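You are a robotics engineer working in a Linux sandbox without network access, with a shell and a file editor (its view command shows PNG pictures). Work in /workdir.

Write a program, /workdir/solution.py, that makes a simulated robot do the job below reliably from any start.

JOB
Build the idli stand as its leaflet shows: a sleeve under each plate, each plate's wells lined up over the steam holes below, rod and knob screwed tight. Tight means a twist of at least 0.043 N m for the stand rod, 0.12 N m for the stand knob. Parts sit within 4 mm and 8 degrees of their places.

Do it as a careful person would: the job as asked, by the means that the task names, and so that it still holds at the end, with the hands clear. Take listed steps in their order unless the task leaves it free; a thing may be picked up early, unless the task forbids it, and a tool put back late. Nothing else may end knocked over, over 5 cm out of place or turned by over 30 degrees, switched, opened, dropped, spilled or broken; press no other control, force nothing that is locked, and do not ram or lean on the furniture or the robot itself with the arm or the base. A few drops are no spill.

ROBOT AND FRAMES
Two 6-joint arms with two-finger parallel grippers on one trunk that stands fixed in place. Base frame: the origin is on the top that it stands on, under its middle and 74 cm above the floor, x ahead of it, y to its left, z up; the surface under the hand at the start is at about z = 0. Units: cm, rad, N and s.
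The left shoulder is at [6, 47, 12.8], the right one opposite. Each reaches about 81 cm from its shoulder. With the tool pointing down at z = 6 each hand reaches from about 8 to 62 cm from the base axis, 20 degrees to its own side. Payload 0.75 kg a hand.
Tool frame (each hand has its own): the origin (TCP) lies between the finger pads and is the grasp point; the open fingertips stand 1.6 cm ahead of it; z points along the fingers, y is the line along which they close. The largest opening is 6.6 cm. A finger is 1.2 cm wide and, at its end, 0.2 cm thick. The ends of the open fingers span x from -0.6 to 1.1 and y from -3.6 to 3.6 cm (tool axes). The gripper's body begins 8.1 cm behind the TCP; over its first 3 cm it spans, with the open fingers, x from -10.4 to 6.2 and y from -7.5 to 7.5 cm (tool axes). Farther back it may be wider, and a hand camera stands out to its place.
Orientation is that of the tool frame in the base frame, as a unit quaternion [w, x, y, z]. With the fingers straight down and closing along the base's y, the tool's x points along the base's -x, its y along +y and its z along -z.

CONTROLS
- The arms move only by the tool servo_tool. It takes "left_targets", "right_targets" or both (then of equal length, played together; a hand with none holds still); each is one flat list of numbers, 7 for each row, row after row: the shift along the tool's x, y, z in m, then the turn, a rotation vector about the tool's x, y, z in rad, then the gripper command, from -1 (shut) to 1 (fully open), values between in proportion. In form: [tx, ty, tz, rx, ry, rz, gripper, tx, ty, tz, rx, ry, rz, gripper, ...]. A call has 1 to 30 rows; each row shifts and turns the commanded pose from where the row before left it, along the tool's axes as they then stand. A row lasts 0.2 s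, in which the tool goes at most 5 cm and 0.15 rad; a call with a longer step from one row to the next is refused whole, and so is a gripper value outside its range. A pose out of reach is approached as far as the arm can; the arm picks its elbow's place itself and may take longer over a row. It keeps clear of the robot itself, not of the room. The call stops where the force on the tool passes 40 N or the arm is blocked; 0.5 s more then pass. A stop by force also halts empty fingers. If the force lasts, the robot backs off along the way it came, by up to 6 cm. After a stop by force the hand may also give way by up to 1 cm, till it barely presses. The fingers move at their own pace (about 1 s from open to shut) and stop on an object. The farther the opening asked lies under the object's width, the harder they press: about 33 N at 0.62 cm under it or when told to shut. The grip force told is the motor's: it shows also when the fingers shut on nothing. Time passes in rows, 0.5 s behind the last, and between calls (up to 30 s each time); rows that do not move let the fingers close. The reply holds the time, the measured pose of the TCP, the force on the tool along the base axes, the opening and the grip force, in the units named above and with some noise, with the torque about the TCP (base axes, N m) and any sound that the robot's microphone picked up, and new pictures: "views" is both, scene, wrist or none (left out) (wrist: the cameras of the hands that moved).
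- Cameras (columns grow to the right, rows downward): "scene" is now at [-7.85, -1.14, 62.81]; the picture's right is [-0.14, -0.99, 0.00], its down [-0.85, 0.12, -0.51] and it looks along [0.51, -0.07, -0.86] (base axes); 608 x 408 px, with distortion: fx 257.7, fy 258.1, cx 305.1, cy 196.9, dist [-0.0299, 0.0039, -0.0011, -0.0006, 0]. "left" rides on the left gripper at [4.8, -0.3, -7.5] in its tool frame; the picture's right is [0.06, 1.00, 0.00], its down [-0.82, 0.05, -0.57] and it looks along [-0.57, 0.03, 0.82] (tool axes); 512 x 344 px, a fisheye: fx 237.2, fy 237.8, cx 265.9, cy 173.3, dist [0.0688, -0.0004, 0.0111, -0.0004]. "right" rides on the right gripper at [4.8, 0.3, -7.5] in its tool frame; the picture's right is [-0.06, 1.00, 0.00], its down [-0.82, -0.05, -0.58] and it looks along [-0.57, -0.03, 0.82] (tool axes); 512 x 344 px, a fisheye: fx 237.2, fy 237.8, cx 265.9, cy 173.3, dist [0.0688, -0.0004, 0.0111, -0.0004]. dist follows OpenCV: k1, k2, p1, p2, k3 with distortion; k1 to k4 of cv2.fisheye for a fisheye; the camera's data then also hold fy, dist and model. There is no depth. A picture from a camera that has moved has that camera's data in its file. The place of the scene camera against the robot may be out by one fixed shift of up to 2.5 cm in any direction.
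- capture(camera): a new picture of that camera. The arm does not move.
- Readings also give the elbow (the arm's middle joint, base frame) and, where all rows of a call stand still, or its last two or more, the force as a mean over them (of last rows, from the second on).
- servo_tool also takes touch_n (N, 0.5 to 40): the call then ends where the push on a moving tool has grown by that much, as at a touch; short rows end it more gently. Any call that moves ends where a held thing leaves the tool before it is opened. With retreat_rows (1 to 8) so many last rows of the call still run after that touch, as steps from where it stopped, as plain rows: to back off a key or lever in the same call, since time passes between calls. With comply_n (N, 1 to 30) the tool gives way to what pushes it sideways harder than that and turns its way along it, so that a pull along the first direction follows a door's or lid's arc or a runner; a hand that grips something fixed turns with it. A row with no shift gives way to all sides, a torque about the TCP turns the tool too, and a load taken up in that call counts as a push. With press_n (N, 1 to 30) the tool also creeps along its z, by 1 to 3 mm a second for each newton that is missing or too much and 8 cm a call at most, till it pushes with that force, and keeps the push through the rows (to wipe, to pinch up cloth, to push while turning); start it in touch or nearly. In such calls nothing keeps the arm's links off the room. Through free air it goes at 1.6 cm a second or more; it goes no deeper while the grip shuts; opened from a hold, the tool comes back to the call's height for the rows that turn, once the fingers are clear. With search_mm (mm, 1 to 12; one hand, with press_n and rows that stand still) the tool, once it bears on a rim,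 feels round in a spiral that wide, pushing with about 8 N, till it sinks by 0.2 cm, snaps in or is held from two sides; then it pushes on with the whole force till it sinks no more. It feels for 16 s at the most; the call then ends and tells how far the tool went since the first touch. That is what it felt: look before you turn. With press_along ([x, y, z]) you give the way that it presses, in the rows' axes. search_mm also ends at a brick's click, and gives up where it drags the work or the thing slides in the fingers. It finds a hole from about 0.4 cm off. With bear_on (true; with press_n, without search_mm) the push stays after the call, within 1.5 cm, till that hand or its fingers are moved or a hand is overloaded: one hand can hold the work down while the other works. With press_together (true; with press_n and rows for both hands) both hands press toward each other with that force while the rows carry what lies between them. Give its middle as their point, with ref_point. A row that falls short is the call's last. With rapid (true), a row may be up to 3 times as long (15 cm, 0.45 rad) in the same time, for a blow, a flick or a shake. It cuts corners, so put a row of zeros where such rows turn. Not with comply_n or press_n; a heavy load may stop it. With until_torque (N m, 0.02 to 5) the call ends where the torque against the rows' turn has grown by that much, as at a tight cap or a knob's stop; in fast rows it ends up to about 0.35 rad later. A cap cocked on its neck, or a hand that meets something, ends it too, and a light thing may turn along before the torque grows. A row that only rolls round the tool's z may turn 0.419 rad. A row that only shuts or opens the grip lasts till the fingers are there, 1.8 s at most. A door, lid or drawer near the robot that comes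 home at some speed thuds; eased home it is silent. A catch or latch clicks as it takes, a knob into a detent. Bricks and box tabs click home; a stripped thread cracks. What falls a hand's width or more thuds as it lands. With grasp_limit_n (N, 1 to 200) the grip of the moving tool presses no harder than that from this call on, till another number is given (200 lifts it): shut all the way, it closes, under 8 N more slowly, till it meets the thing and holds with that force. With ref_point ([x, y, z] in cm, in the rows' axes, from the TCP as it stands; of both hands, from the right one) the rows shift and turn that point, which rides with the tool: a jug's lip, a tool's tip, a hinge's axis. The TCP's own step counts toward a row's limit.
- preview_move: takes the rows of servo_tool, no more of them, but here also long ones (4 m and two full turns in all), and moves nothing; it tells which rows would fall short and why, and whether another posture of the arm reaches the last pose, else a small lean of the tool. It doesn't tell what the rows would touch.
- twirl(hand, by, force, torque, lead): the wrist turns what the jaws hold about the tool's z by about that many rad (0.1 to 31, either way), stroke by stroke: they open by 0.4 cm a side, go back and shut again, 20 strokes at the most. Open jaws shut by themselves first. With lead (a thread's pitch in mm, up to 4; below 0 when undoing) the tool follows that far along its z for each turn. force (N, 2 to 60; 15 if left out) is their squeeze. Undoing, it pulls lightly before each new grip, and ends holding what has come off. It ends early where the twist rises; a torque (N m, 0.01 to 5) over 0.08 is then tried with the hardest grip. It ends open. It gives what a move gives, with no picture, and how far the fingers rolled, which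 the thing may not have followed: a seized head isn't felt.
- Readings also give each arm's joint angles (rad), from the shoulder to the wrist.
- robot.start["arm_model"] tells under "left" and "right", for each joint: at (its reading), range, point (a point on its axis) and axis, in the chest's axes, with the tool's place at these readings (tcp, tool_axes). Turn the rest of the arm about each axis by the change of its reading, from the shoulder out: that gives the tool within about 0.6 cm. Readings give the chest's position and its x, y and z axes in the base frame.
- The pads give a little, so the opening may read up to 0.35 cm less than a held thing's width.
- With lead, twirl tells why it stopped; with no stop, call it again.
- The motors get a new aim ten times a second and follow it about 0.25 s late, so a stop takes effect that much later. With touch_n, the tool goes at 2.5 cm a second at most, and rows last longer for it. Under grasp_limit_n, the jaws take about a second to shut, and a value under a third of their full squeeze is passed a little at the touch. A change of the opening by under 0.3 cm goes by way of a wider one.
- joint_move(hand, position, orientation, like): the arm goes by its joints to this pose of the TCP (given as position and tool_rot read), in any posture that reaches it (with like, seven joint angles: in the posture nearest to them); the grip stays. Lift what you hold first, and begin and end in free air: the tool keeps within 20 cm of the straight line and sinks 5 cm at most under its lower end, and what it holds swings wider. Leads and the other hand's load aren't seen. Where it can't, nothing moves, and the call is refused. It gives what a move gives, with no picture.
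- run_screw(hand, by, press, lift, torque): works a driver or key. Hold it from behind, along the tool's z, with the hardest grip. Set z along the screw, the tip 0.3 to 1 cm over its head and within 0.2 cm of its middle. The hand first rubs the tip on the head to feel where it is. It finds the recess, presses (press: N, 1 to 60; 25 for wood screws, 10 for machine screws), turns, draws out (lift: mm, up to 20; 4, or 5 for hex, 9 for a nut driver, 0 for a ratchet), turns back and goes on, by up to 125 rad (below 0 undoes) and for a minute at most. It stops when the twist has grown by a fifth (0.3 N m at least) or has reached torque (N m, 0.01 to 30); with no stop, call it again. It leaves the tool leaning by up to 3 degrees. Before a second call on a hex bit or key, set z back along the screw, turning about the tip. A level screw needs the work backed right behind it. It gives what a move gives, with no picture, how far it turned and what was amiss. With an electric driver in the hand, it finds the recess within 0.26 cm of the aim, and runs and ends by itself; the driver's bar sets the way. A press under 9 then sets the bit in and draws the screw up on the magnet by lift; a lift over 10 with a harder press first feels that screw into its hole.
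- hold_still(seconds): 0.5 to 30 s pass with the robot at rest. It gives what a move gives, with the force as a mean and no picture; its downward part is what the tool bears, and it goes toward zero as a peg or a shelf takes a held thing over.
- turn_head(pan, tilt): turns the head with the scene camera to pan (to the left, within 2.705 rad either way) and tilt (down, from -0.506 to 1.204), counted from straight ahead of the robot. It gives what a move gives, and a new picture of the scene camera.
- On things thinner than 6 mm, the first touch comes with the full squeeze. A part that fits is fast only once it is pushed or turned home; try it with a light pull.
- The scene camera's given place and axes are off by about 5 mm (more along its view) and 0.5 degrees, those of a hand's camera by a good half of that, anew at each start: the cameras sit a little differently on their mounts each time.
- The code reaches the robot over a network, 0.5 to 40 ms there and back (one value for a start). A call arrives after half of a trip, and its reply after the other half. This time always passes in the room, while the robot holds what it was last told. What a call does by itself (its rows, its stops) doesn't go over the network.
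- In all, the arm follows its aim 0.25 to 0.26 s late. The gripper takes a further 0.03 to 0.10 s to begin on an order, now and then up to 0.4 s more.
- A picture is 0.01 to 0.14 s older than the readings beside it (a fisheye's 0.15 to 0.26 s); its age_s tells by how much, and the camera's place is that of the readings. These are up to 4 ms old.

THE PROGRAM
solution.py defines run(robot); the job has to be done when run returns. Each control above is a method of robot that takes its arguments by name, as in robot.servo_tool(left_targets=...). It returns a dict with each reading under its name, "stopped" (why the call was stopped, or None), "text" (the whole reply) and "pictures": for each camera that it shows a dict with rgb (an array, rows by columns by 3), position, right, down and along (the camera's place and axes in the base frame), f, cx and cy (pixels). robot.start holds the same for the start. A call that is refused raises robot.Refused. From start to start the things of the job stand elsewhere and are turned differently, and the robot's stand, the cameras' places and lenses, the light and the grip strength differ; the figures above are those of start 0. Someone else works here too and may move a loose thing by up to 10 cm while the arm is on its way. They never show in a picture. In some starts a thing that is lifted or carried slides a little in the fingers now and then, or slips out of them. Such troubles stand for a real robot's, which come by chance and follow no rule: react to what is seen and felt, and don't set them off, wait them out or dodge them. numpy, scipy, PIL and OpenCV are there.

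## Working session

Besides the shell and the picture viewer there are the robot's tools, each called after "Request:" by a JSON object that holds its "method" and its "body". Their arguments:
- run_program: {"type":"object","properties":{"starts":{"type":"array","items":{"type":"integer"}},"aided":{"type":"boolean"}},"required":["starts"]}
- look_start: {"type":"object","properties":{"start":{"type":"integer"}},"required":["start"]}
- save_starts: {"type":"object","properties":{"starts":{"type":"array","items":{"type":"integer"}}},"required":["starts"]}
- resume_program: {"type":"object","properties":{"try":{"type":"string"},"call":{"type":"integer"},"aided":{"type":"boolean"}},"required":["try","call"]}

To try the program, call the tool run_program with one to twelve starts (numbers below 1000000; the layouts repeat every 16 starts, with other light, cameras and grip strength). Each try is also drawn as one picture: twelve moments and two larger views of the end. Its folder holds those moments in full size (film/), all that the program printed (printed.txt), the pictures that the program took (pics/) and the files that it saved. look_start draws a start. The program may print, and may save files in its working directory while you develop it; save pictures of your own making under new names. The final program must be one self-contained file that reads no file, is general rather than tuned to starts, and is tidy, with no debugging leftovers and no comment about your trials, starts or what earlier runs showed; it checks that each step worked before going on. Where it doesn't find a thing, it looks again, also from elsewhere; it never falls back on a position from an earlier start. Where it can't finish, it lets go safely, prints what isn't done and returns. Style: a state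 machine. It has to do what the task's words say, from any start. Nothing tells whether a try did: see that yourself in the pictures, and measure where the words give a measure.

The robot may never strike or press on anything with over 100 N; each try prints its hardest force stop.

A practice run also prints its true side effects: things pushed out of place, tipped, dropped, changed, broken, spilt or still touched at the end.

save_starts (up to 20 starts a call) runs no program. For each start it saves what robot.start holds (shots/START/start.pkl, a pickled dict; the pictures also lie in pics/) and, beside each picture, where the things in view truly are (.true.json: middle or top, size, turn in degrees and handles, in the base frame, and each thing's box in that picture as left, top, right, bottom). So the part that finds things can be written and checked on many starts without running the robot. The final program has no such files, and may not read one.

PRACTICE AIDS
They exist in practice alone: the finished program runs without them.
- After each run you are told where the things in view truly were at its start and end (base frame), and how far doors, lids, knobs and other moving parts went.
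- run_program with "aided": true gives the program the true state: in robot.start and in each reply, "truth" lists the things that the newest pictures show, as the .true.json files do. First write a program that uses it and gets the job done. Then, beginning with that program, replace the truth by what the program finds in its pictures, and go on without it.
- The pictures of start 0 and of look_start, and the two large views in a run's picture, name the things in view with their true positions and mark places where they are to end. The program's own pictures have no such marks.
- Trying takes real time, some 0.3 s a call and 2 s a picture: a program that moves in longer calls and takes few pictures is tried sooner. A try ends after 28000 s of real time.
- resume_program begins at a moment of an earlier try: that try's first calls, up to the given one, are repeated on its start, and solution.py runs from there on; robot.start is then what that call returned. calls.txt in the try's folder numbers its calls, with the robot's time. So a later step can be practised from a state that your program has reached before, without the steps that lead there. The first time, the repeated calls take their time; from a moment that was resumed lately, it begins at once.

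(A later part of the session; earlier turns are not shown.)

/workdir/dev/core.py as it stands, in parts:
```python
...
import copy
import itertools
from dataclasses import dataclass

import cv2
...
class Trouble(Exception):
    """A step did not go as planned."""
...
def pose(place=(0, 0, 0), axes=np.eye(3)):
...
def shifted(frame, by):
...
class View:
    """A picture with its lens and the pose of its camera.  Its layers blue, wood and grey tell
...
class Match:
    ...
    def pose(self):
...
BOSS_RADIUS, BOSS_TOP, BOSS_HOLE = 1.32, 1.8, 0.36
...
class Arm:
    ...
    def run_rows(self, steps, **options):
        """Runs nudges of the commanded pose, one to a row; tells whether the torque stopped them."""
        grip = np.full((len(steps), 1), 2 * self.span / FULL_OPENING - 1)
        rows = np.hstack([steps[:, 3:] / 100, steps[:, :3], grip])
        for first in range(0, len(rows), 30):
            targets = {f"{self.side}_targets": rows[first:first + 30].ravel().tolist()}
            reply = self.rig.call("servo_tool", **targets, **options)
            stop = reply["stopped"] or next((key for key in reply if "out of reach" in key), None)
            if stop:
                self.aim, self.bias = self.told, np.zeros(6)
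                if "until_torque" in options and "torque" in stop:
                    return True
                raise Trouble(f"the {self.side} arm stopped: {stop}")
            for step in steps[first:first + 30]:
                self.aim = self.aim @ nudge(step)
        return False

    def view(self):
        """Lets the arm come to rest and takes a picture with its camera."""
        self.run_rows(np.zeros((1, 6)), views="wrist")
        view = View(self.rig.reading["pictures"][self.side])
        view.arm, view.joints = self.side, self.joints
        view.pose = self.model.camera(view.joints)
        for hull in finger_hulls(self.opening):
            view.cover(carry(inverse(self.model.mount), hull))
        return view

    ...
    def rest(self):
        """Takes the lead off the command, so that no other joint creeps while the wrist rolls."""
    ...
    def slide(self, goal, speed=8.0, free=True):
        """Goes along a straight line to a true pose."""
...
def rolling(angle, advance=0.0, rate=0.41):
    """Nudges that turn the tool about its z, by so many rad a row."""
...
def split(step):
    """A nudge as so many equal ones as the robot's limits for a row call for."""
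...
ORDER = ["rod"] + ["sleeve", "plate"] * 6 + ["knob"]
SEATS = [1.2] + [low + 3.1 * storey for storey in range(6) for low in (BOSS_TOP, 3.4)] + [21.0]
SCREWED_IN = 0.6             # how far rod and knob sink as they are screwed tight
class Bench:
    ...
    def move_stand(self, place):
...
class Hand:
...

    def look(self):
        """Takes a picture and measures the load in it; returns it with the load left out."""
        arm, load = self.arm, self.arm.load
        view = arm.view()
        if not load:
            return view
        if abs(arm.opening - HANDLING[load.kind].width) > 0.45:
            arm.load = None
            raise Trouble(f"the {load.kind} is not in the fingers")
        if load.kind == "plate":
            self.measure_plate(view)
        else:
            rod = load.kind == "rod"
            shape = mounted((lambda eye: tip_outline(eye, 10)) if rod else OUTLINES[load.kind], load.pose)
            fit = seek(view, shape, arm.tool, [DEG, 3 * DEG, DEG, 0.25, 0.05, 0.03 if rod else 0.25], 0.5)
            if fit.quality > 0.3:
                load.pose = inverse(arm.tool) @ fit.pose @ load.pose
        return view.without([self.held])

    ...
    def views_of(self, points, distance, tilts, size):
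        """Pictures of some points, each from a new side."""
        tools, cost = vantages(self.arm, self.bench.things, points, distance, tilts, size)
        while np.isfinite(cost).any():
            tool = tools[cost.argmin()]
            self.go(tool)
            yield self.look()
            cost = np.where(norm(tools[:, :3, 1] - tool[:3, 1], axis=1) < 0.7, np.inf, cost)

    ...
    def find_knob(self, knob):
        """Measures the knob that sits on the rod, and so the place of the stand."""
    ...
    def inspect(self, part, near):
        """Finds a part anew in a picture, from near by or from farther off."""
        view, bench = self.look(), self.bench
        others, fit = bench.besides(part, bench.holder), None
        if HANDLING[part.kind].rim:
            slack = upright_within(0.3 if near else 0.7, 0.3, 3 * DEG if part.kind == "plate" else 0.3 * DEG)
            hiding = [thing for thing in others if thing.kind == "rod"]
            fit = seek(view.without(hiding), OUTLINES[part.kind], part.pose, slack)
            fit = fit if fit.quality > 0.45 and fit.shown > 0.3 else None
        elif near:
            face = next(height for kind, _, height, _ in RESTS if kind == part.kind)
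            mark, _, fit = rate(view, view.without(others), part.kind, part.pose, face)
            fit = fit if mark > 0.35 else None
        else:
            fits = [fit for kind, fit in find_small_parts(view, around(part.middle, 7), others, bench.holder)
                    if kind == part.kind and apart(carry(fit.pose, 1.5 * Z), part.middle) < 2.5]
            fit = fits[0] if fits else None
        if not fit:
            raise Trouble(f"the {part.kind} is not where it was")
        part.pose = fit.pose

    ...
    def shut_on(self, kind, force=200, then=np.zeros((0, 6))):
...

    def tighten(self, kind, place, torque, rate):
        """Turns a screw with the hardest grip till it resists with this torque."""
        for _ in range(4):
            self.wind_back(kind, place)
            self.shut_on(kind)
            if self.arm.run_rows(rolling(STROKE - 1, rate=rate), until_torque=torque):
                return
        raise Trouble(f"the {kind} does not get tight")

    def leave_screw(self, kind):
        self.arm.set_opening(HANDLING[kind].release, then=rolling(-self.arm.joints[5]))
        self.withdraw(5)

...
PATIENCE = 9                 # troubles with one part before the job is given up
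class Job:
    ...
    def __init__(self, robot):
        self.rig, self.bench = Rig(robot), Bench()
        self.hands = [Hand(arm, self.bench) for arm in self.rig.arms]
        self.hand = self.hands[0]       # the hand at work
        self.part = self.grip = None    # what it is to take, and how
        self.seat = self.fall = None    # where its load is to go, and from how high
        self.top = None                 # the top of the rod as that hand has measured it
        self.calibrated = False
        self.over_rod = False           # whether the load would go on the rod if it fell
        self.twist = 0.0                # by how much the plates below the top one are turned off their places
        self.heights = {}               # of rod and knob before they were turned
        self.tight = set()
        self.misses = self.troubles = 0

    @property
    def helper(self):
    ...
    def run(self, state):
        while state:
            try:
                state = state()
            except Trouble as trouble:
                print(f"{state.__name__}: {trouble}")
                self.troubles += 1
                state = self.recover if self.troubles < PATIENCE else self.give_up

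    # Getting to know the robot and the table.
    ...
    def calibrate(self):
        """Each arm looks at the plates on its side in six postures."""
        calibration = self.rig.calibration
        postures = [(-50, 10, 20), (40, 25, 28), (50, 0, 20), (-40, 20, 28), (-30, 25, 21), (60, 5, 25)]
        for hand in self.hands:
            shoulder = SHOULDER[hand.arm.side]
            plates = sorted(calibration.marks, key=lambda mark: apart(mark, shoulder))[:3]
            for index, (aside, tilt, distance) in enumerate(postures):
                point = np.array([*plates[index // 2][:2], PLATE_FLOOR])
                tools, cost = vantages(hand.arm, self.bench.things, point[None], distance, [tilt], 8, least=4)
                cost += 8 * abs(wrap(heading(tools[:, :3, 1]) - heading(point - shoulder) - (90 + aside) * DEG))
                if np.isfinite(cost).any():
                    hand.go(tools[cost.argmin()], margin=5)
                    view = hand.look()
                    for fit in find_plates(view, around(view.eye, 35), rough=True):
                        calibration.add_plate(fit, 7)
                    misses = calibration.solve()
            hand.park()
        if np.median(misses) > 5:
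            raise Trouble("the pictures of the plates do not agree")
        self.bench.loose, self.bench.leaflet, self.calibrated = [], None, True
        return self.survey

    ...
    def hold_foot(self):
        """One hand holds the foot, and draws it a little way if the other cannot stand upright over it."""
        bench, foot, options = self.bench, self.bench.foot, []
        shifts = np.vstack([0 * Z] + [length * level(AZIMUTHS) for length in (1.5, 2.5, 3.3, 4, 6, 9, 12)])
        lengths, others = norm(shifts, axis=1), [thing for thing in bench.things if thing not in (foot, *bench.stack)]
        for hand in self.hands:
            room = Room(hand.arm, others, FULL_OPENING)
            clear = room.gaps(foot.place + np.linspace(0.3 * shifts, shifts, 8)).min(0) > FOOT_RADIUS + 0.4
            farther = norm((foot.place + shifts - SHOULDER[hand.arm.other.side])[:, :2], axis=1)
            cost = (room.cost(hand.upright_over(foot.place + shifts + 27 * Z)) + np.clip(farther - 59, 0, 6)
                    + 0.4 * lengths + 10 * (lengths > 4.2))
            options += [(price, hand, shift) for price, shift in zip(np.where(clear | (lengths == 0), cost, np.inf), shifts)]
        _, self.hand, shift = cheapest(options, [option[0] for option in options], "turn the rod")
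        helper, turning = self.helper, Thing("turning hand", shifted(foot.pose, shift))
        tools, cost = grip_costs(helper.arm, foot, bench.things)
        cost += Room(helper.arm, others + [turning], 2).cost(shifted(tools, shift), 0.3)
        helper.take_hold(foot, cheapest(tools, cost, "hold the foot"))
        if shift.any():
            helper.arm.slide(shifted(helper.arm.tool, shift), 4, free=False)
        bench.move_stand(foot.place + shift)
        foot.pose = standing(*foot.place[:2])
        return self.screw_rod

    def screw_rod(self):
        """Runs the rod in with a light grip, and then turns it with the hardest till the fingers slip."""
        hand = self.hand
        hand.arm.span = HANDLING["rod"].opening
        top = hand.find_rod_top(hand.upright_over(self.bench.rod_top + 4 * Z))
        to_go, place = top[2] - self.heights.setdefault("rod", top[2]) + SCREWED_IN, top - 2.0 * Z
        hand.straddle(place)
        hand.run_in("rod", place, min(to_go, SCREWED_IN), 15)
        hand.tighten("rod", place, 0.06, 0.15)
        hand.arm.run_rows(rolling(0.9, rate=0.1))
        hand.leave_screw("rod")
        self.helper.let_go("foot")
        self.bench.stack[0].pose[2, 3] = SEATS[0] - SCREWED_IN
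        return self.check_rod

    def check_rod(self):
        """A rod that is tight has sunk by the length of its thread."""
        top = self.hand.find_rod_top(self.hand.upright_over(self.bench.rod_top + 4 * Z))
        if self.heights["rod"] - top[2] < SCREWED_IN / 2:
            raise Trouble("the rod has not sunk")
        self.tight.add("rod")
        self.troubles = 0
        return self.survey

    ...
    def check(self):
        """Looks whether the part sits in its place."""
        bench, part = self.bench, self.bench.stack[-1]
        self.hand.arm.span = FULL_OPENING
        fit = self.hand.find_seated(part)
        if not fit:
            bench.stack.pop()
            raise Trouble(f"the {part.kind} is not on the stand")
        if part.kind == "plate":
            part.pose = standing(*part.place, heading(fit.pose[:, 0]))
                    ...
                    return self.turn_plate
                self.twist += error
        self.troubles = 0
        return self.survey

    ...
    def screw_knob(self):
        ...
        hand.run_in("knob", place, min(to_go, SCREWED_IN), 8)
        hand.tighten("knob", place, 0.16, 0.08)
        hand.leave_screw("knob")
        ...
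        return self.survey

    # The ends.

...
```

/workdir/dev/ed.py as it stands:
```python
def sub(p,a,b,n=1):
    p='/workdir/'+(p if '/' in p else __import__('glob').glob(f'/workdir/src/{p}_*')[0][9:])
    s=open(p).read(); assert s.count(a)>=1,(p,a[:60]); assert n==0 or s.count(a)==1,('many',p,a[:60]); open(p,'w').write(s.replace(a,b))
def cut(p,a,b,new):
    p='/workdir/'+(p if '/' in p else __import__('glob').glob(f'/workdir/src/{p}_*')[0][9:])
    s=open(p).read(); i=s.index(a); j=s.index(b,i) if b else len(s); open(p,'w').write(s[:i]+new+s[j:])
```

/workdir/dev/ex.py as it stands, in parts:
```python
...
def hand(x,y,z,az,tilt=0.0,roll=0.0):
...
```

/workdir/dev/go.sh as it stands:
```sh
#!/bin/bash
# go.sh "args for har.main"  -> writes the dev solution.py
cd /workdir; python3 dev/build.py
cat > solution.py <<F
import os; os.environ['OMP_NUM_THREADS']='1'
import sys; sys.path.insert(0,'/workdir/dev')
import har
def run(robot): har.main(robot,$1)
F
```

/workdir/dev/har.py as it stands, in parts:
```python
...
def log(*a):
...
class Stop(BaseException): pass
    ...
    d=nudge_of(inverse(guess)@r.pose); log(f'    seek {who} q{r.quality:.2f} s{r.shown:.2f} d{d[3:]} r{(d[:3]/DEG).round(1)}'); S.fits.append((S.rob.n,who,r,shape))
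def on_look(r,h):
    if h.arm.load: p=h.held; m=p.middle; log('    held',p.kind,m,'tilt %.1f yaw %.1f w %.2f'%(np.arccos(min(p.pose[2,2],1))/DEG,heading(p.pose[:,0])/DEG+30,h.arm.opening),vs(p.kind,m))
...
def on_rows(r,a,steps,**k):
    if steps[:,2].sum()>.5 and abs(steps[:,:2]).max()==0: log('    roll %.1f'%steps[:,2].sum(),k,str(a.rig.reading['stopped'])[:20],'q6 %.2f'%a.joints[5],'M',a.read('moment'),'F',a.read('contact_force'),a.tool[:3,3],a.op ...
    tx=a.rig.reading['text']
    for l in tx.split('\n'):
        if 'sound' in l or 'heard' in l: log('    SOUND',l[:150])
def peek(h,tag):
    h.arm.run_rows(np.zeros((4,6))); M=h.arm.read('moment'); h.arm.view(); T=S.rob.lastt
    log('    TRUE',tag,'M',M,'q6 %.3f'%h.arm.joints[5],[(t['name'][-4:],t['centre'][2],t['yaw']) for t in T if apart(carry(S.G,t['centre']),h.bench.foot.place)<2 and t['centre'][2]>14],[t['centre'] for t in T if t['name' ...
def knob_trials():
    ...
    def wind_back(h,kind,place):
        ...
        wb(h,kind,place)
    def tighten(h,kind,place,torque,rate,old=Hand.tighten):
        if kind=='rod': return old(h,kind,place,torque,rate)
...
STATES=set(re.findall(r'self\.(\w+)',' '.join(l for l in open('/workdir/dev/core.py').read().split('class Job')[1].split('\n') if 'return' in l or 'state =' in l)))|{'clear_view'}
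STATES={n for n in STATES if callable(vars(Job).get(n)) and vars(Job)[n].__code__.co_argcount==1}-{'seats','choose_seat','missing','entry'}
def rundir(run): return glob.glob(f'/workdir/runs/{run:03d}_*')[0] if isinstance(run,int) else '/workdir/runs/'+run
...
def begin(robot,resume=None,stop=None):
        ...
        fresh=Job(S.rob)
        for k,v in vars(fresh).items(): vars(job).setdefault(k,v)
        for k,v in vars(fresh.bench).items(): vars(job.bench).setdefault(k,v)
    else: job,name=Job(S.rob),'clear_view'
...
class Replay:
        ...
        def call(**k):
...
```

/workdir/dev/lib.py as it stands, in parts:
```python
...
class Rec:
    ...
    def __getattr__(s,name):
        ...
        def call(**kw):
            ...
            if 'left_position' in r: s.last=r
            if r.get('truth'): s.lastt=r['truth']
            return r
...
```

```bash
cd /workdir; python3 - <<'E'
import sys; sys.path.insert(0,'dev')
from ed import *
sub('70',"for low in (BOSS_TOP, 3.4)] + [21.0]","for low in (BOSS_TOP, 3.4)] + [21.2]")
sub('60','''                    return True
                raise Trouble''','''                    return True
                if "left the tool" in stop:
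                    self.load = None
                raise Trouble''')
cut('60','    def view(self):','        view.arm, view.joints','''    def view(self, exact):
        """Takes a picture with the arm's camera; for an exact one the arm first comes to rest."""
        if exact:
            self.run_rows(np.zeros((1, 6)), views="wrist")
        reply = self.rig.reading if exact else self.rig.call("capture", camera=self.side)
        view = View(reply["pictures"][self.side])
''')
sub('75','''    def look(self):
''','''    def look(self, exact=False):
''')
sub('75',"view = arm.view()","view = arm.view(exact)")
sub('75',"yield self.look()","yield self.look(exact=True)",0)
sub('75',"view, bench = self.look(), self.bench","view, bench = self.look(exact=near), self.bench")
sub('80',"view = hand.look()\n","view = hand.look(exact=True)\n")
cut('75','    def tighten(','    def leave_screw','''    def tighten(self, kind, place, torque, rate):
        """Turns a screw with the hardest grip till it resists with this torque three times running."""
        for _ in range(4):
            self.wind_back(kind, place)
            self.shut_on(kind)
            if all(self.arm.run_rows(rolling(angle, rate=rate), until_torque=torque) for angle in (3.2, 0.6, 0.6)):
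                return
        raise Trouble(f"the {kind} does not get tight")

''')
sub('80','''        hand.tighten("rod", place, 0.06, 0.15)''','''        hand.tighten("rod", place, 0.055, 0.15)''')
sub('80','''        if shift.any():
            helper.arm.slide(shifted(helper.arm.tool, shift), 4, free=False)
        bench.move_stand(foot.place + shift)
        foot.pose''','''        if shift.any():
            helper.arm.slide(shifted(helper.arm.tool, shift), 4, free=False)
        bench.move_stand(foot.place + shift)
        helper.inspect(foot, near=False)
        bench.move_stand(foot.place)
        foot.pose''')
cut('80','''        hand.tighten("knob"''','    # The ends.','''        hand.tighten("knob", place, 0.18, 0.08)
        hand.leave_screw("knob")
        knob.pose[2, 3] = SEATS[-1] - SCREWED_IN
        return self.check_knob

    def check_knob(self):
        if self.heights["knob"] - self.hand.find_knob(self.bench.stack[-1])[2] < SCREWED_IN / 2:
            raise Trouble("the knob has not sunk")
        self.tight.add("knob")
        return self.survey

''')
sub('80','''        self.tight.add("rod")
        self.troubles = 0
''','''        self.tight.add("rod")
''')
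sub('80','''                self.twist += error
        self.troubles = 0
''','''                self.twist += error
''')
sub('80','''        self.misses = self.troubles = 0
''','''        self.misses = 0                 # tries to fit the present load
        self.troubles = Counter()       # by the number of parts on the stand
''')
sub('80','''                self.troubles += 1
                state = self.recover if self.troubles < PATIENCE else self.give_up
''','''                state = self.recover if self.is_patient() else self.give_up

    def is_patient(self):
        """Counts a trouble and tells whether to go on."""
        self.troubles[len(self.bench.stack)] += 1
        return self.troubles[len(self.bench.stack)] < PATIENCE
''')
sub('80','''        self.troubles += 1
        if self.troubles >= PATIENCE:
''','''        if not self.is_patient():
''')
sub('10',"import itertools\n","import itertools\nfrom collections import Counter\n")
sub('dev/har.py',"'missing','entry'}","'missing','entry','is_patient'}")
sub('dev/har.py',"h.arm.view(); T","h.arm.view(True); T")
sub('dev/har.py',"def on_look(r,h):","def on_look(r,h,exact=False):")
sub('dev/har.py',"""    tx=a.rig.reading['text']
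    for l in tx.split('\\n'):
        if 'sound' in l or 'heard' in l: log('    SOUND',l[:150])
""","")
sub('dev/lib.py',"            if r.get('truth')","            if 'heard' in r: print('SOUND',s.n,r['heard'])\n            if r.get('truth')")
sub('dev/har.py',"        for k,v in vars(fresh).items(): vars(job).setdefault(k,v)","        for k,v in vars(fresh).items(): vars(job).setdefault(k,v)\n        job.troubles=Counter()")
E
dev/go.sh ""; cat solution.py; grep -n "look(" src/*.py; cat dev/tplan.py | head -50
```

```text
import os; os.environ['OMP_NUM_THREADS']='1'
import sys; sys.path.insert(0,'/workdir/dev')
import har
def run(robot): har.main(robot,)
src/75_skills.py:41:    def look(self, exact=False):
src/75_skills.py:83:            yield self.look(exact=True)
src/75_skills.py:91:            yield self.look(exact=True)
src/75_skills.py:132:        view, bench = self.look(exact=near), self.bench
src/80_job.py:85:                    view = hand.look(exact=True)
src/80_job.py:180:        hand.look()
src/80_job.py:219:        hand.look()
src/80_job.py:314:            hand.look()
src/80_job.py:319:            hand.look()
src/80_job.py:369:        hand.look()
src/80_job.py:374:        hand.look()
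src/80_job.py:406:            self.hand.look()
"""offline: kinematic dry run of the planning on the surveyed layouts"""
import sys,time; sys.path.insert(0,'/workdir/dev')
from surv import *
import core
class FakeRobot:
    Refused=RuntimeError
    def __init__(s,r): s.start=dict(r)
def setarm(arm,T):
    q=arm.model.joints_for(T); assert np.isfinite(q).all(); t=chain(q)[2]; r=arm.rig.reading
    r[arm.side+'_position']=t[:3,3]+SHOULDER[arm.side]; r[arm.side+'_tool_rot']=np.roll(Rotation.from_matrix(t[:3,:3]).as_quat(),1); r[arm.side+'_grip_width']=arm.span
def trav(h,T,log):
    a=h.arm; t=time.time(); q=a.model.joints_for(T)
    try:
        w=Room(a,h.bench.things,a.span,a.load).route(q,2.5); log.append(f'{len(w)}'+('!%.1f'%(time.time()-t) if time.time()-t>1 else ''))
    except Trouble: log.append('NOWAY')
    setarm(a,T)
def desc(T): 
    z=T[:3,2]; y=T[:3,1]; return f'az{heading(np.cross(y,Z))/DEG:.0f} t{np.arccos(-z[2])/DEG:.0f}'
def dry(s,verbose):
    r,v,T=survey(s); job=Job(FakeRobot(r)); b=job.bench; b.frame(v); b.survey(v)
    for h in job.hands: setarm(h.arm,PARKING[h.arm.side])
    out=[f'L{s}',str(len(b.loose))]; t0=time.time()
    for k,kind in enumerate(ORDER):
        log=[]
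        try:
            if not any(p.kind==kind for p in b.loose): b.loose.append(Thing('sleeve',pose(np.array([t['centre'] for t in T if 'spacer' in t['name'] and t['centre'][2]<1.2][0])*[1,1,0])@LYING[0]))
            job.plan(); h=job.hand; a=h.arm; p=job.part; a.span=HANDLING[kind].opening
            if kind=='rod': sides(a,*viewpoints(a,b.things,raised(job.grip,9),carry(p.pose,ROD_LENGTH*Z)+STUB_POINTS,1.5),carry(p.pose,ROD_LENGTH*Z))
            trav(h,backed_off(job.grip),log); b.loose.remove(p); a.load=Thing(kind,inverse(job.grip)@p.pose); a.span=HANDLING[kind].width; setarm(a,raised(job.grip,7))
            E=job.choose_seat()
            if kind=='rod':
                trav(h,raised(E,4),log); setarm(a,raised(E,1.6)); boss=b.foot.place+np.array([[0,0,2.5],[0,0,6],[0,0,0]])
                tl,c=vantages(job.helper.arm,b.things,boss,17,(38,48,25),3); log.append(f'obs{np.isfinite(c).sum()}')
            else:
                V=sides(a,*viewpoints(a,b.things,raised(E,3.5),b.rod_top+STUB_POINTS,1.5),b.rod_top)
                for x in V[:2]: trav(h,x,log)
                log.append(str([np.r_[x[:3,3]-raised(E,3.5)[:3,3],turn_of(x[:3,:3]@E[:3,:3].T)[2]/DEG].round().astype(int).tolist() for x in V]).replace(' ','')); trav(h,raised(E,3.3),log)
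            setarm(a,raised(job.seat,job.fall)@inverse(a.load.pose)@pose(-6*Z)); a.load=None; a.span=6.6
            b.stack.append(Thing(kind,job.seat.copy()))
            if kind=='rod':
                b.stack[0].pose[2,3]=.6; setarm(a,PARKING[a.side]); f0=b.foot.place.copy()
                for x in job.hands: x.take_hold=lambda *q:None; x.arm.slide=lambda *q,**k:None
                job.hold_foot(); out.append('shift%.1f'%apart(f0,b.foot.place))
            else:
                pl=kind=='plate'; pts=job.seat[:3,3]+(np.array([PLATE_FLOOR*Z,*WELLS]) if pl else np.array([[0,0,2.4],[0,0,.5]]))
                tl,c=vantages(a,b.things,pts,*((19,(12,25,0),4) if pl else (15,(25,38,12),3))); log.append(f'chk{np.isfinite(c).sum()}')
            trav(h,PARKING[a.side],log)
            line=f'{kind[0]}{a.side[0].upper()} {desc(job.grip)}>{desc(E)} f{job.fall:.1f} '+' '.join(log)
            if verbose or 'NOWAY' in line or '!' in line or 'chk0' in line: print('  ',k,line)
            out.append(f'{kind[0]}{a.side[0].upper()}'+(f'{job.fall:.0f}' if job.fall>1 else ''))
```

Request:
{"method": "run_program", "body": {"starts": [17]}}

```text
start 17: the program ran to its end; ended at 317 s after 170 calls; force stops 0; side effects: none; picture: runs/033_start17/film.png
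truly, at the start (base frame, cm): idli stand foot middle [23.2, -12.5, 0.9], turned -90.0 degrees; spacer sleeve middle [35.2, -2.1, 2.4], turned -52.0 degrees; idli plate middle [21.5, 9.5, 1.2], turned -168.0 degrees; spacer sleeve middle [2.9, -15.3, 1.4], turned -32.0 degrees; idli plate middle [30.2, -37.3, 1.2], turned -44.0 degrees; spacer sleeve middle [13.3, -31.7, 1.4], turned -170.0 degrees; idli plate middle [16.0, 30.8, 1.2], turned -154.0 degrees; spacer sleeve middle [45.0, -2.6, 1.0], turned 94.0 degrees; idli plate middle [24.3, -59.6, 1.2], turned 114.0 degrees; spacer sleeve middle [24.7, -2.5, 1.4], turned -126.0 degrees; idli plate middle [41.0, 27.9, 1.2], turned 155.0 degrees; spacer sleeve middle [35.1, -22.6, 1.4], turned 64.0 degrees; idli plate middle [52.6, -46.1, 1.2], turned 55.0 degrees; stand rod middle [38.8, -3.0, 11.6], turned -88.0 degrees; stand knob middle [5.7, -20.7, 1.6], turned -127.0 degrees; sleeve holder middle [39.3, -10.0, 2.0], turned -88.0 degrees
truly, at the end (base frame, cm): idli stand foot middle [23.2, -12.5, 0.9], turned -90.0 degrees; spacer sleeve middle [35.1, -2.2, 2.4], turned -52.0 degrees; idli plate middle [21.5, 9.5, 1.2], turned -168.0 degrees; spacer sleeve middle [2.9, -15.3, 1.4], turned -32.0 degrees; idli plate middle [30.2, -37.3, 1.2], turned -44.0 degrees; spacer sleeve middle [13.3, -31.7, 1.4], turned -170.0 degrees; idli plate middle [16.0, 30.8, 1.2], turned -154.0 degrees; spacer sleeve middle [45.0, -2.6, 1.0], turned 94.0 degrees; idli plate middle [24.3, -59.6, 1.2], turned 114.0 degrees; spacer sleeve middle [24.7, -2.5, 1.4], turned -126.0 degrees; idli plate middle [41.0, 27.9, 1.2], turned 155.0 degrees; spacer sleeve middle [35.1, -22.6, 1.4], turned 64.0 degrees; idli plate middle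 [52.6, -46.1, 1.2], turned 55.0 degrees; stand rod middle [43.0, 7.9, 0.9], turned -14.0 degrees; stand knob middle [5.7, -20.7, 1.6], turned -127.0 degrees; idli leaflet middle [56.3, -12.9, 13.3], turned -91.0 degrees
bring_rod: the tip of the rod is not where it was
bring_rod: the tip of the rod is not where it was
bring_rod: the tip of the rod is not where it was
put_back: the rod did not go on and was put back
pick: the top of the rod is not where it was
pick: the top of the rod is not where it was
pick: the top of the rod is not where it was
pick: the top of the rod is not where it was
pick: the top of the rod is not where it was
Not done: fit the rod, fit the sleeve, fit the plate, fit the sleeve, fit the plate, fit the sleeve, fit the plate, fit the sleeve, fit the plate, fit the sleeve, fit the plate, fit the sleeve, fit the plate, fit the knob, tighten the rod, tighten the knob
calls 170 real 644 stack 0 troubles Counter({0: 9})
```

```bash
cd /workdir; sed -n '18,150p' runs/033_start17/trace.txt | cut -c1-170
```

```text
  32 == survey n=0 left t=76 real=140
  33   loose pppppprksssss foot [ 23.1  -12.28] 
  33 == choose n=0 left t=76 real=144
  33 == plan n=0 left t=76 real=144
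  33    right rod [38.77 -2.69 11.54] az60 t18
  33 == pick n=0 right t=76 real=145
  35     seek <genexpr> q0.48 s0.97 d[-0.42 -0.12  0.31] r[ 0. -0. -0.]
  38     seek <genexpr> q0.78 s1.00 d[-0.04  0.12 -0.15] r[-0. -0. -0.]
  38     intersect [38.3  -2.64 22.26] miss 0.02 moved [-0.47  0.04  0.17] 
  38     pinpoint the top of the rod [38.3  -2.64 22.26] 
  41     slide r z 19.0 miss [-0.    0.13  0.01] [0.1 0.2 0.2] F [0.5, 0.9, 1.4]
  42     slide r z 17.6 miss [-0.03  0.13  0.36] [0.4 0.1 0.2] F [4.1, 4.6, 1.3]
  43     slide r z 16.5 miss [ 0.07 -0.1  -0.19] [-0.3 -0.1 -0.5] F [0.1, 1.2, 1.0]
  45     slide r z 23.0 miss [ 0.01 -0.04  0.01] [ 0.2 -0.1  0.2] F [-3.3, -5.5, -3.5]
  46     seek look q0.65 s1.00 d[-0.05  0.    0.  ] r[ 0.2 -1.1 -0. ]
  46     held rod [38.56 -2.65 18.44] tilt 1.3 yaw -57.8 w 0.69 
  46 == choose n=0 right t=97 real=182
  46 == bring_rod n=0 right t=97 real=182
  46     seat az87 t17 fall 0.0
  48     seek look q0.89 s1.00 d[-0.04  0.02  0.  ] r[ 0.2 -0.2 -0.1]
  48     held rod [ 23.07 -12.26  16.57] tilt 0.7 yaw -30.2 w 0.69 
  49     slide r z 18.6 miss [-0.01 -0.02  0.08] [ 0.1 -0.2 -0.3] F [0.9, -0.3, -0.6]
  51     seek match_tip q0.59 s0.99 d[ 0.03 -0.11  0.07] r[-0.1 -0.  -0. ]
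  51     seek match_tip q0.60 s1.00 d[0.17 0.14 0.12] r[ 0. -0. -0.]
  54     seek match_tip q0.54 s0.99 d[ 0.08 -0.1   0.02] r[-0.  -0.1  0. ]
  54     seek match_tip q0.53 s1.00 d[ 0.   -0.06  0.2 ] r[-0.  0. -0.]
  54     intersect [ 23.25 -12.72   3.36] miss 0.01 moved [ 0.11 -0.44 -0.12] 
  54     pinpoint the tip of the rod [ 23.25 -12.72   3.36] 
  54 == insert_rod n=0 right t=111 real=217
  55     slide r z 19.7 miss [ 0.05 -0.06  0.  ] [-0.2  0.1 -0.2] F [-1.3, -3.0, -2.7]
  56     slide r z 18.4 miss [0.   0.02 0.03] [ 0.1 -0.1  0.1] F [0.1, 0.6, 1.0]
  57     slide r z 17.5 miss [-0.02 -0.02  0.01] [ 0.1 -0.1  0. ] F [0.6, 0.4, 0.5]
  58     slide r z 16.2 miss [0.07 0.38 0.64] [ 1.3 -0.3  0. ] F [0.5, 1.9, 11.4]
  59     slide r z 19.1 miss [-0.08  0.04 -0.04] [ 0.2 -0.2  0.4] F [0.7, 0.2, -2.6]
  59 == choose n=0 right t=117 real=228
  59 == bring_rod n=0 right t=117 real=228
  59     seat az102 t17 fall 0.0
  61     seek look q0.67 s1.00 d[-0.12  0.04  0.  ] r[-0.7  0.   0.3]
  61     held rod [ 22.89 -12.12  16.46] tilt 0.9 yaw -15.0 w 0.69 
  62     slide r z 18.7 miss [ 0.01  0.03 -0.03] [-0.  0. -0.] F [1.4, -0.5, 1.0]
  64     seek match_tip q0.64 s0.98 d[ 0.07 -0.12  0.07] r[-0.1 -0.2 -0. ]
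  64     seek match_tip q0.34 s1.00 d[ 0.   -0.09  0.26] r[-0.  0.  0.]
  68     seek match_tip q0.57 s0.98 d[ 0.06 -0.12  0.05] r[-0.1 -0.   0. ]
  68     seek match_tip q0.54 s1.00 d[0.22 0.12 0.3 ] r[ 0. -0.  0.]
  68 TROUBLE the tip of the rod is not where it was
  68 == recover n=0 right t=128 real=256
  69     seek look q0.76 s1.00 d[-0.14  0.05  0.  ] r[0.  1.1 0.1]
  69     held rod [ 22.99 -12.29  13.72] tilt 1.3 yaw -15.1 w 0.69 
  70     slide r z 21.4 miss [0.02 0.03 0.05] [-0.1  0.  -0. ] F [1.0, 0.2, -3.1]
  70 == survey n=0 right t=130 real=260
  73   loose ppppppksssssS foot [ 23.1  -12.28] 
  73 == choose n=0 right t=138 real=280
  73 == bring_rod n=0 right t=138 real=280
  73     seat az88 t18 fall 0.0
  75     seek look q0.83 s1.00 d[-0.05  0.04  0.  ] r[ 0.5 -0.3 -0.1]
  75     held rod [ 23.09 -12.22  16.03] tilt 0.7 yaw -30.0 w 0.69 
  76     slide r z 18.6 miss [ 0.09  0.07 -0.11] [-0.3 -0.5  0. ] F [0.1, 1.0, 0.4]
  78     seek match_tip q0.60 s0.98 d[ 0.06 -0.13  0.06] r[-0.1  0.   0. ]
  78     seek match_tip q0.49 s1.00 d[0.13 0.15 0.25] r[ 0. -0. -0.]
  81     seek match_tip q0.58 s0.98 d[ 0.12 -0.12 -0.  ] r[-0.1 -0.2  0. ]
  81     seek match_tip q0.48 s1.00 d[ 0.02 -0.03  0.38] r[-0.  0. -0.]
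  81     intersect [ 23.37 -12.66   3.32] miss 0.05 moved [ 0.06 -0.36  0.02] 
  81     pinpoint the tip of the rod [ 23.37 -12.66   3.32] 
  81 == insert_rod n=0 right t=158 real=322
  82     slide r z 19.6 miss [-0.02  0.05  0.02] [ 0.2 -0.1  0.1] F [0.1, 0.7, -3.8]
  83     slide r z 18.3 miss [-0.02 -0.    0.01] [-0.   0.1  0. ] F [0.1, 0.8, 1.0]
  84     slide r z 17.4 miss [-0.05 -0.04  0.02] [-0.   0.1 -0. ] F [0.0, 0.7, 0.5]
  85     slide r z 19.7 miss [0.11 0.01 0.09] [-0.1 -0.1  0. ] F [-1.4, -0.3, -2.8]
  86     slide r z 18.4 miss [ 0.04 -0.01 -0.03] [-0.3  0.  -0.1] F [0.2, -0.2, 0.6]
  87     slide r z 17.4 miss [-0.02 -0.04 -0.06] [-0.3 -0.  -0. ] F [0.3, 0.2, 0.1]
  88     slide r z 19.7 miss [ 0.07  0.03 -0.04] [0.1 0.  0.2] F [0.2, -0.2, -2.2]
  89     slide r z 18.4 miss [ 0.04 -0.08  0.  ] [ 0.1 -0.2  0.1] F [0.1, 0.6, 0.5]
  90     slide r z 17.4 miss [-0.04  0.04  0.01] [-0.1 -0.2  0. ] F [0.9, 0.4, 0.7]
  91     slide r z 16.1 miss [0.05 0.39 0.71] [ 1.4  0.  -0.1] F [-0.4, 1.4, 9.5]
  92     slide r z 19.0 miss [-0.03  0.01 -0.02] [ 0.2  0.2 -0.2] F [0.0, 0.7, -2.6]
  92 == choose n=0 right t=171 real=347
  92 == bring_rod n=0 right t=171 real=347
  92     seat az103 t17 fall 0.0
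  94     seek look q0.62 s1.00 d[-0.04  0.02  0.  ] r[0.1 0.7 0.1]
  94     held rod [ 23.08 -12.23  16.46] tilt 0.6 yaw -15.0 w 0.69 
  95     slide r z 18.6 miss [ 0.07 -0.04 -0.05] [-0.1  0.  -0.2] F [-0.2, 0.4, 1.3]
  96     seek match_tip q0.57 s1.00 d[ 0.07 -0.1   0.02] r[-0.1 -0.1  0. ]
  96     seek match_tip q0.43 s1.00 d[0.01 0.02 0.28] r[-0.  0.  0.]
  99     seek match_tip q0.58 s0.98 d[ 0.05 -0.12  0.04] r[-0.1 -0.1 -0. ]
  99     seek match_tip q0.49 s1.00 d[0.14 0.08 0.35] r[-0.  0.  0.]
  99 TROUBLE the tip of the rod is not where it was
  99 == recover n=0 right t=180 real=369
 100     seek look q0.78 s1.00 d[-0.17  0.04  0.  ] r[-0.1  0.9  0.2]
 100     held rod [ 23.08 -12.34  13.78] tilt 1.2 yaw -15.3 w 0.69 
 101     slide r z 21.3 miss [-0.1  -0.12  0.04] [ 0.  -0.1  0.2] F [0.0, 0.6, -2.9]
 101 == survey n=0 right t=182 real=373
 104   loose ppppppksssssS foot [ 23.1  -12.28] 
 104 == choose n=0 right t=189 real=393
 104 == bring_rod n=0 right t=189 real=393
 104     seat az73 t19 fall 0.0
 106     seek look q0.78 s1.00 d[-0.12  0.04  0.  ] r[ 0.4  0.3 -0. ]
 106     held rod [ 23.11 -12.2   16.09] tilt 1.1 yaw -45.1 w 0.69 
 107     slide r z 18.5 miss [ 0.05 -0.01 -0.1 ] [-0.4 -0.3 -0.2] F [-0.3, 0.8, 0.7]
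 109     seek match_tip q0.59 s0.98 d[ 0.04 -0.12  0.04] r[-0.1 -0.   0. ]
 109     seek match_tip q0.55 s1.00 d[0.08 0.17 0.13] r[ 0. -0.  0.]
 112     seek match_tip q0.61 s0.98 d[ 0.09 -0.11  0.  ] r[-0.1 -0.1  0. ]
 112     seek match_tip q0.35 s1.00 d[-0.01  0.02 -0.36] r[-0. -0. -0.]
 112 TROUBLE the tip of the rod is not where it was
 112 == recover n=0 right t=209 real=435
 113     seek look q0.74 s1.00 d[-0.06  0.01  0.  ] r[-0.1  1.   0. ]
 113     held rod [ 23.11 -12.35  13.65] tilt 1.3 yaw -45.1 w 0.69 
 114     slide r z 21.1 miss [-0.02  0.03  0.01] [-0.2  0.2  0.3] F [-0.2, 0.4, -3.0]
 114 == survey n=0 right t=210 real=440
 117   loose ppppppksssssS foot [ 23.1  -12.28] 
 117 == choose n=0 right t=218 real=460
 117 == put_back n=0 right t=218 real=460
 119     slide r z 21.1 miss [ 0.11 -0.01 -0.28] [-0.3  0.2 -0.1] F [4.9, 5.7, 1.2]
 120     slide r z 20.0 miss [ 0.02 -0.05 -0.11] [-0.4  0.2 -0. ] F [4.7, 5.3, 1.5]
 121     slide r z 16.1 miss [0.18 0.38 1.83] [ 2.2 -1.7  0. ] F [2.3, 2.1, 14.3]
 123     slide r z 24.7 miss [-0.05  0.04  0.38] [ 0.5 -0.4  0.2] F [0.5, 0.8, -2.1]
 123     let go
 123 TROUBLE the rod did not go on and was put back
 123 == recover n=0 right t=231 real=485
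 124 == survey n=0 right t=231 real=487
 127   loose pppppprksssssS foot [ 23.1  -12.28] 
 127 == choose n=0 right t=235 real=497
 127 == plan n=0 right t=235 real=497
 127    right rod [38.68 -2.74 11.54] az60 t18
 127 == pick n=0 right t=235 real=497
 129     seek <genexpr> q0.03 s0.59 d[ 0.67  0.17 -0.2 ] r[-0.  0.  0.]
 132     seek <genexpr> q0.35 s1.00 d[ 0.12 -0.52 -0.05] r[ 0.  0. -0.]
 132 TROUBLE the top of the rod is not where it was
 132 == recover n=0 right t=248 real=517
 133 == survey n=0 right t=248 real=519
 136   loose pppppprksssssS foot [ 23.1  -12.28] 
 136 == choose n=0 right t=252 real=529
 136 == plan n=0 right t=252 real=529
 136    right rod [38.67 -2.74 11.54] az60 t18
```

View /workdir/runs/033_start17/film.png

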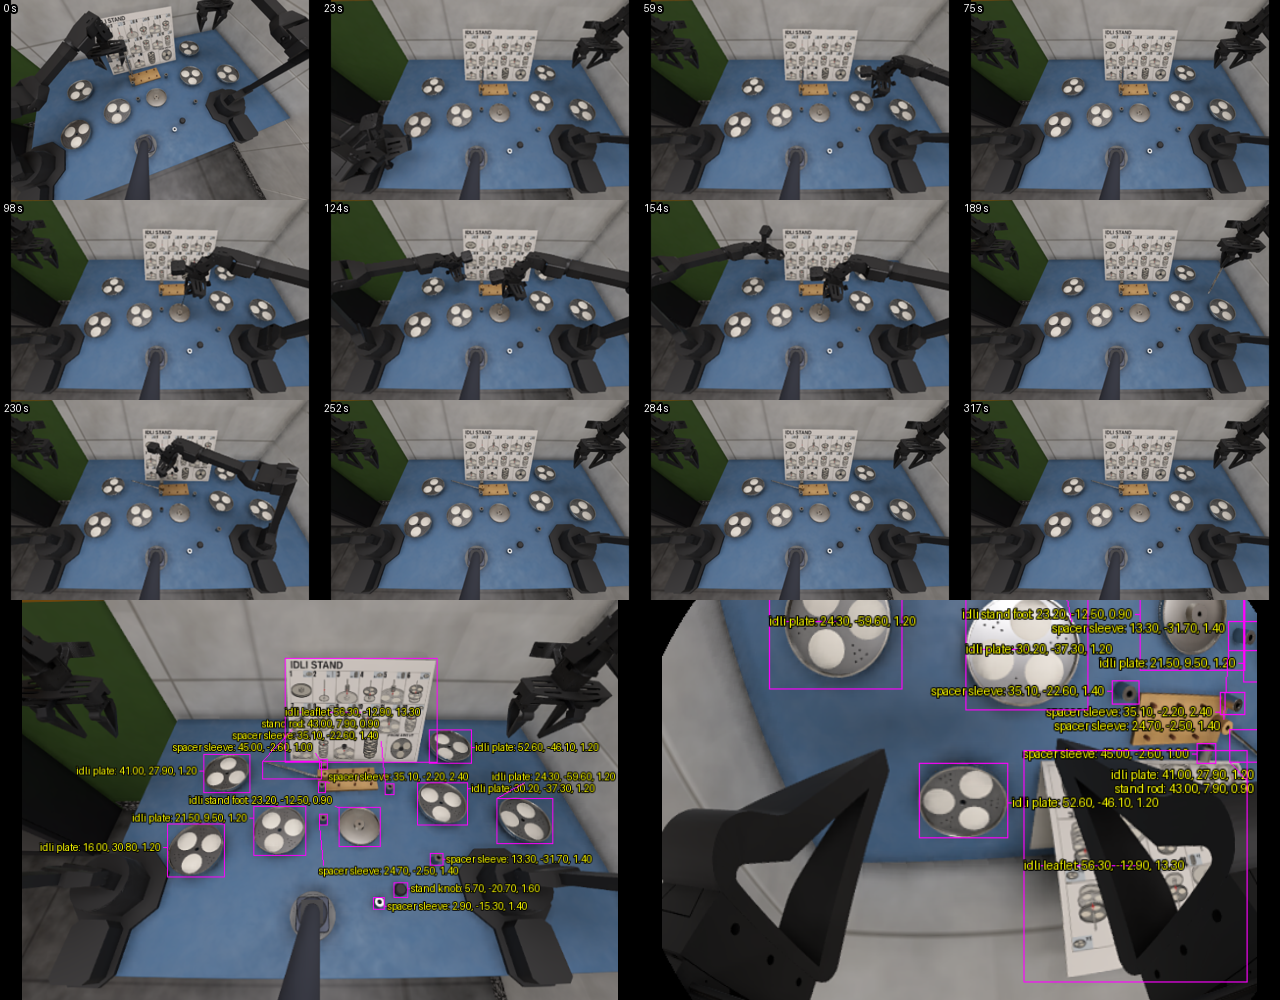

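```bash
cd /workdir; N=70 OMP_NUM_THREADS=1 python3 dev/fits.py 33 46 bring_rod match_tip | tail -3; sed -n '1,18p' runs/033_start17/trace.txt | cut -c1-150;  grep "match_tip\|tip of\|intersect" runs/03[12]_*/trace.txt runs/02[78]_*/trace.txt | grep -v "11.2\]" | cut -c1-200 | head -40
```

```text
bring_rod: the tip of the rod is not where it was
end 117 Stop()
20
   0 real start 1798052935.5861666
   0 == clear_view n=0 left t=0 real=0
   2 == map_table n=0 left t=5 real=6
   4     solve 8 med 0.5 max 0.6
   4 == calibrate n=0 left t=6 real=15
   6     solve 8 med 0.5 max 0.6
   9     solve 10 med 0.5 max 1.6
  11     solve 11 med 0.6 max 1.7
  13     solve 13 med 0.6 max 1.7
  15     solve 14 med 0.5 max 2.0
  17     solve 16 med 0.7 max 2.1
  20     solve 17 med 0.6 max 2.1
  23     solve 18 med 0.7 max 2.1
  25     solve 20 med 0.8 max 2.1
  27     solve 22 med 0.9 max 2.1
  29     solve 23 med 0.9 max 2.1
  31     solve 24 med 0.9 max 2.1
  32 == survey n=0 left t=76 real=140
runs/031_start0/trace.txt:  40     intersect [45.46 14.38 22.13] miss 0.02 moved [-0.35 -0.07  0.04] | true [46.0, 14.4, 11.6] err [-0.22 -0.04 -0.02] yaw -91.0 tilt 1
runs/031_start0/trace.txt:  52     seek match_tip q0.44 s0.98 d[-0.41  0.48 -0.05] r[ 0.2 -0.   0. ]
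runs/031_start0/trace.txt:  62     seek match_tip q0.45 s0.97 d[-0.43  0.51 -0.03] r[ 0.2 -0.   0. ]
runs/031_start0/trace.txt:  72     seek match_tip q0.65 s0.97 d[-0.17  0.09  0.12] r[0.2 0.1 0. ]
runs/031_start0/trace.txt:  72     seek match_tip q0.68 s1.00 d[-0.04  0.    0.54] r[ 0.  0. -0.]
runs/031_start0/trace.txt:  76     seek match_tip q0.73 s0.98 d[-0.1   0.01  0.12] r[ 0.1 -0.2  0. ]
runs/031_start0/trace.txt:  76     seek match_tip q0.58 s1.00 d[-0.07 -0.17  0.39] r[-0.  0.  0.]
runs/031_start0/trace.txt:  76     intersect [29.54  7.15  3.24] miss 0.10 moved [-0.06  0.36  0.19] | true [29.8, 7.0, 13.9] err [ 0.03  0.21 -0.11] yaw -120.0 tilt 2
runs/031_start0/trace.txt:  76 TROUBLE the tip of the rod is not where it was
runs/031_start0/trace.txt:  86     seek match_tip q0.65 s0.98 d[-0.15  0.07  0.14] r[ 0.2  0.1 -0. ]
runs/031_start0/trace.txt:  86     seek match_tip q0.63 s1.00 d[-0.03  0.01  0.42] r[ 0.  0. -0.]
runs/031_start0/trace.txt:  91     seek match_tip q0.75 s0.97 d[-0.08  0.01  0.14] r[ 0.  -0.3  0. ]
runs/031_start0/trace.txt:  91     seek match_tip q0.51 s1.00 d[-0.05 -0.17  0.47] r[-0.  0.  0.]
runs/031_start0/trace.txt:  91     intersect [29.67  6.87  3.71] miss 0.06 moved [-0.06  0.29  0.4 ] | true [29.9, 6.8, 14.5] err [ 0.06  0.13 -0.24] yaw -120.0 tilt 1
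runs/031_start0/trace.txt:  91     pinpoint the tip of the rod [29.67  6.87  3.71] 
runs/031_start0/trace.txt: 102     seek match_tip q0.74 s0.92 d[ 0.2  -0.1   0.19] r[ 0.1 -0.2 -0. ]
runs/031_start0/trace.txt: 102     seek match_tip q0.59 s1.00 d[-0.05 -0.13 -0.04] r[ 0. -0. -0.]
runs/031_start0/trace.txt: 120     intersect [29.98  6.3  22.41] miss 0.02 moved [ 0.22 -0.3   0.11] | true [30.2, 6.4, 11.8] err [ 0.06 -0.04  0.06] yaw -122.0 tilt 0
runs/032_start14/trace.txt:  42     intersect [38.24 -4.97 22.35] miss 0.05 moved [-0.63 -0.03  0.26] | true [38.5, -5.4, 11.6] err [-0.52  0.02  0.2 ] yaw -90.0 tilt 1
runs/032_start14/trace.txt:  55     seek match_tip q0.53 s0.98 d[-0.28  0.33  0.15] r[-0.1  0.1  0. ]
runs/032_start14/trace.txt:  55     seek match_tip q0.49 s1.00 d[ 0.47  0.31 -0.11] r[-0.  0.  0.]
runs/032_start14/trace.txt:  59     seek match_tip q0.74 s0.98 d[-0.2   0.45  0.12] r[-0.2 -0.2  0. ]
runs/032_start14/trace.txt:  59     seek match_tip q0.62 s1.00 d[ 0.04 -0.09  0.15] r[ 0. -0. -0.]
runs/032_start14/trace.txt:  59     intersect [ 19.43 -13.88   2.98] miss 0.04 moved [ 0.26 -0.73 -0.38] | true [18.9, -13.5, 13.6] err [ 0.2  -0.63 -0.07] yaw -61.0 tilt 1
runs/032_start14/trace.txt:  59     pinpoint the tip of the rod [ 19.43 -13.88   2.98] 
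runs/032_start14/trace.txt: 109     intersect [18.95 -9.97 22.48] miss 0.04 moved [-0.1  -0.05  0.18] | true [18.8, -10.1, 11.8] err [-0.15 -0.12  0.13] yaw -44.0 tilt 0
runs/027_start0/trace.txt:  38     intersect [45.58 14.4  21.99] miss 0.06 moved [-0.17 -0.02 -0.1 ] | true [46.0, 14.4, 11.6] err [-0.06  0.01 -0.16] yaw -91.0 tilt 1
runs/027_start0/trace.txt:  55     intersect [29.44  6.75  3.09] miss 0.11 moved [-0.03  0.11  0.08] | true [29.7, 6.8, 13.8] err [ 0.05  0.05 -0.16] yaw -105.0 tilt 0
runs/028_start0/trace.txt:  79     intersect [29.56  6.55 22.36] miss 0.00 moved [ 0.11 -0.16  0.06] | true [29.8, 6.7, 11.8] err [ 0.08 -0.06  0.01] yaw -106.0 tilt 0
```

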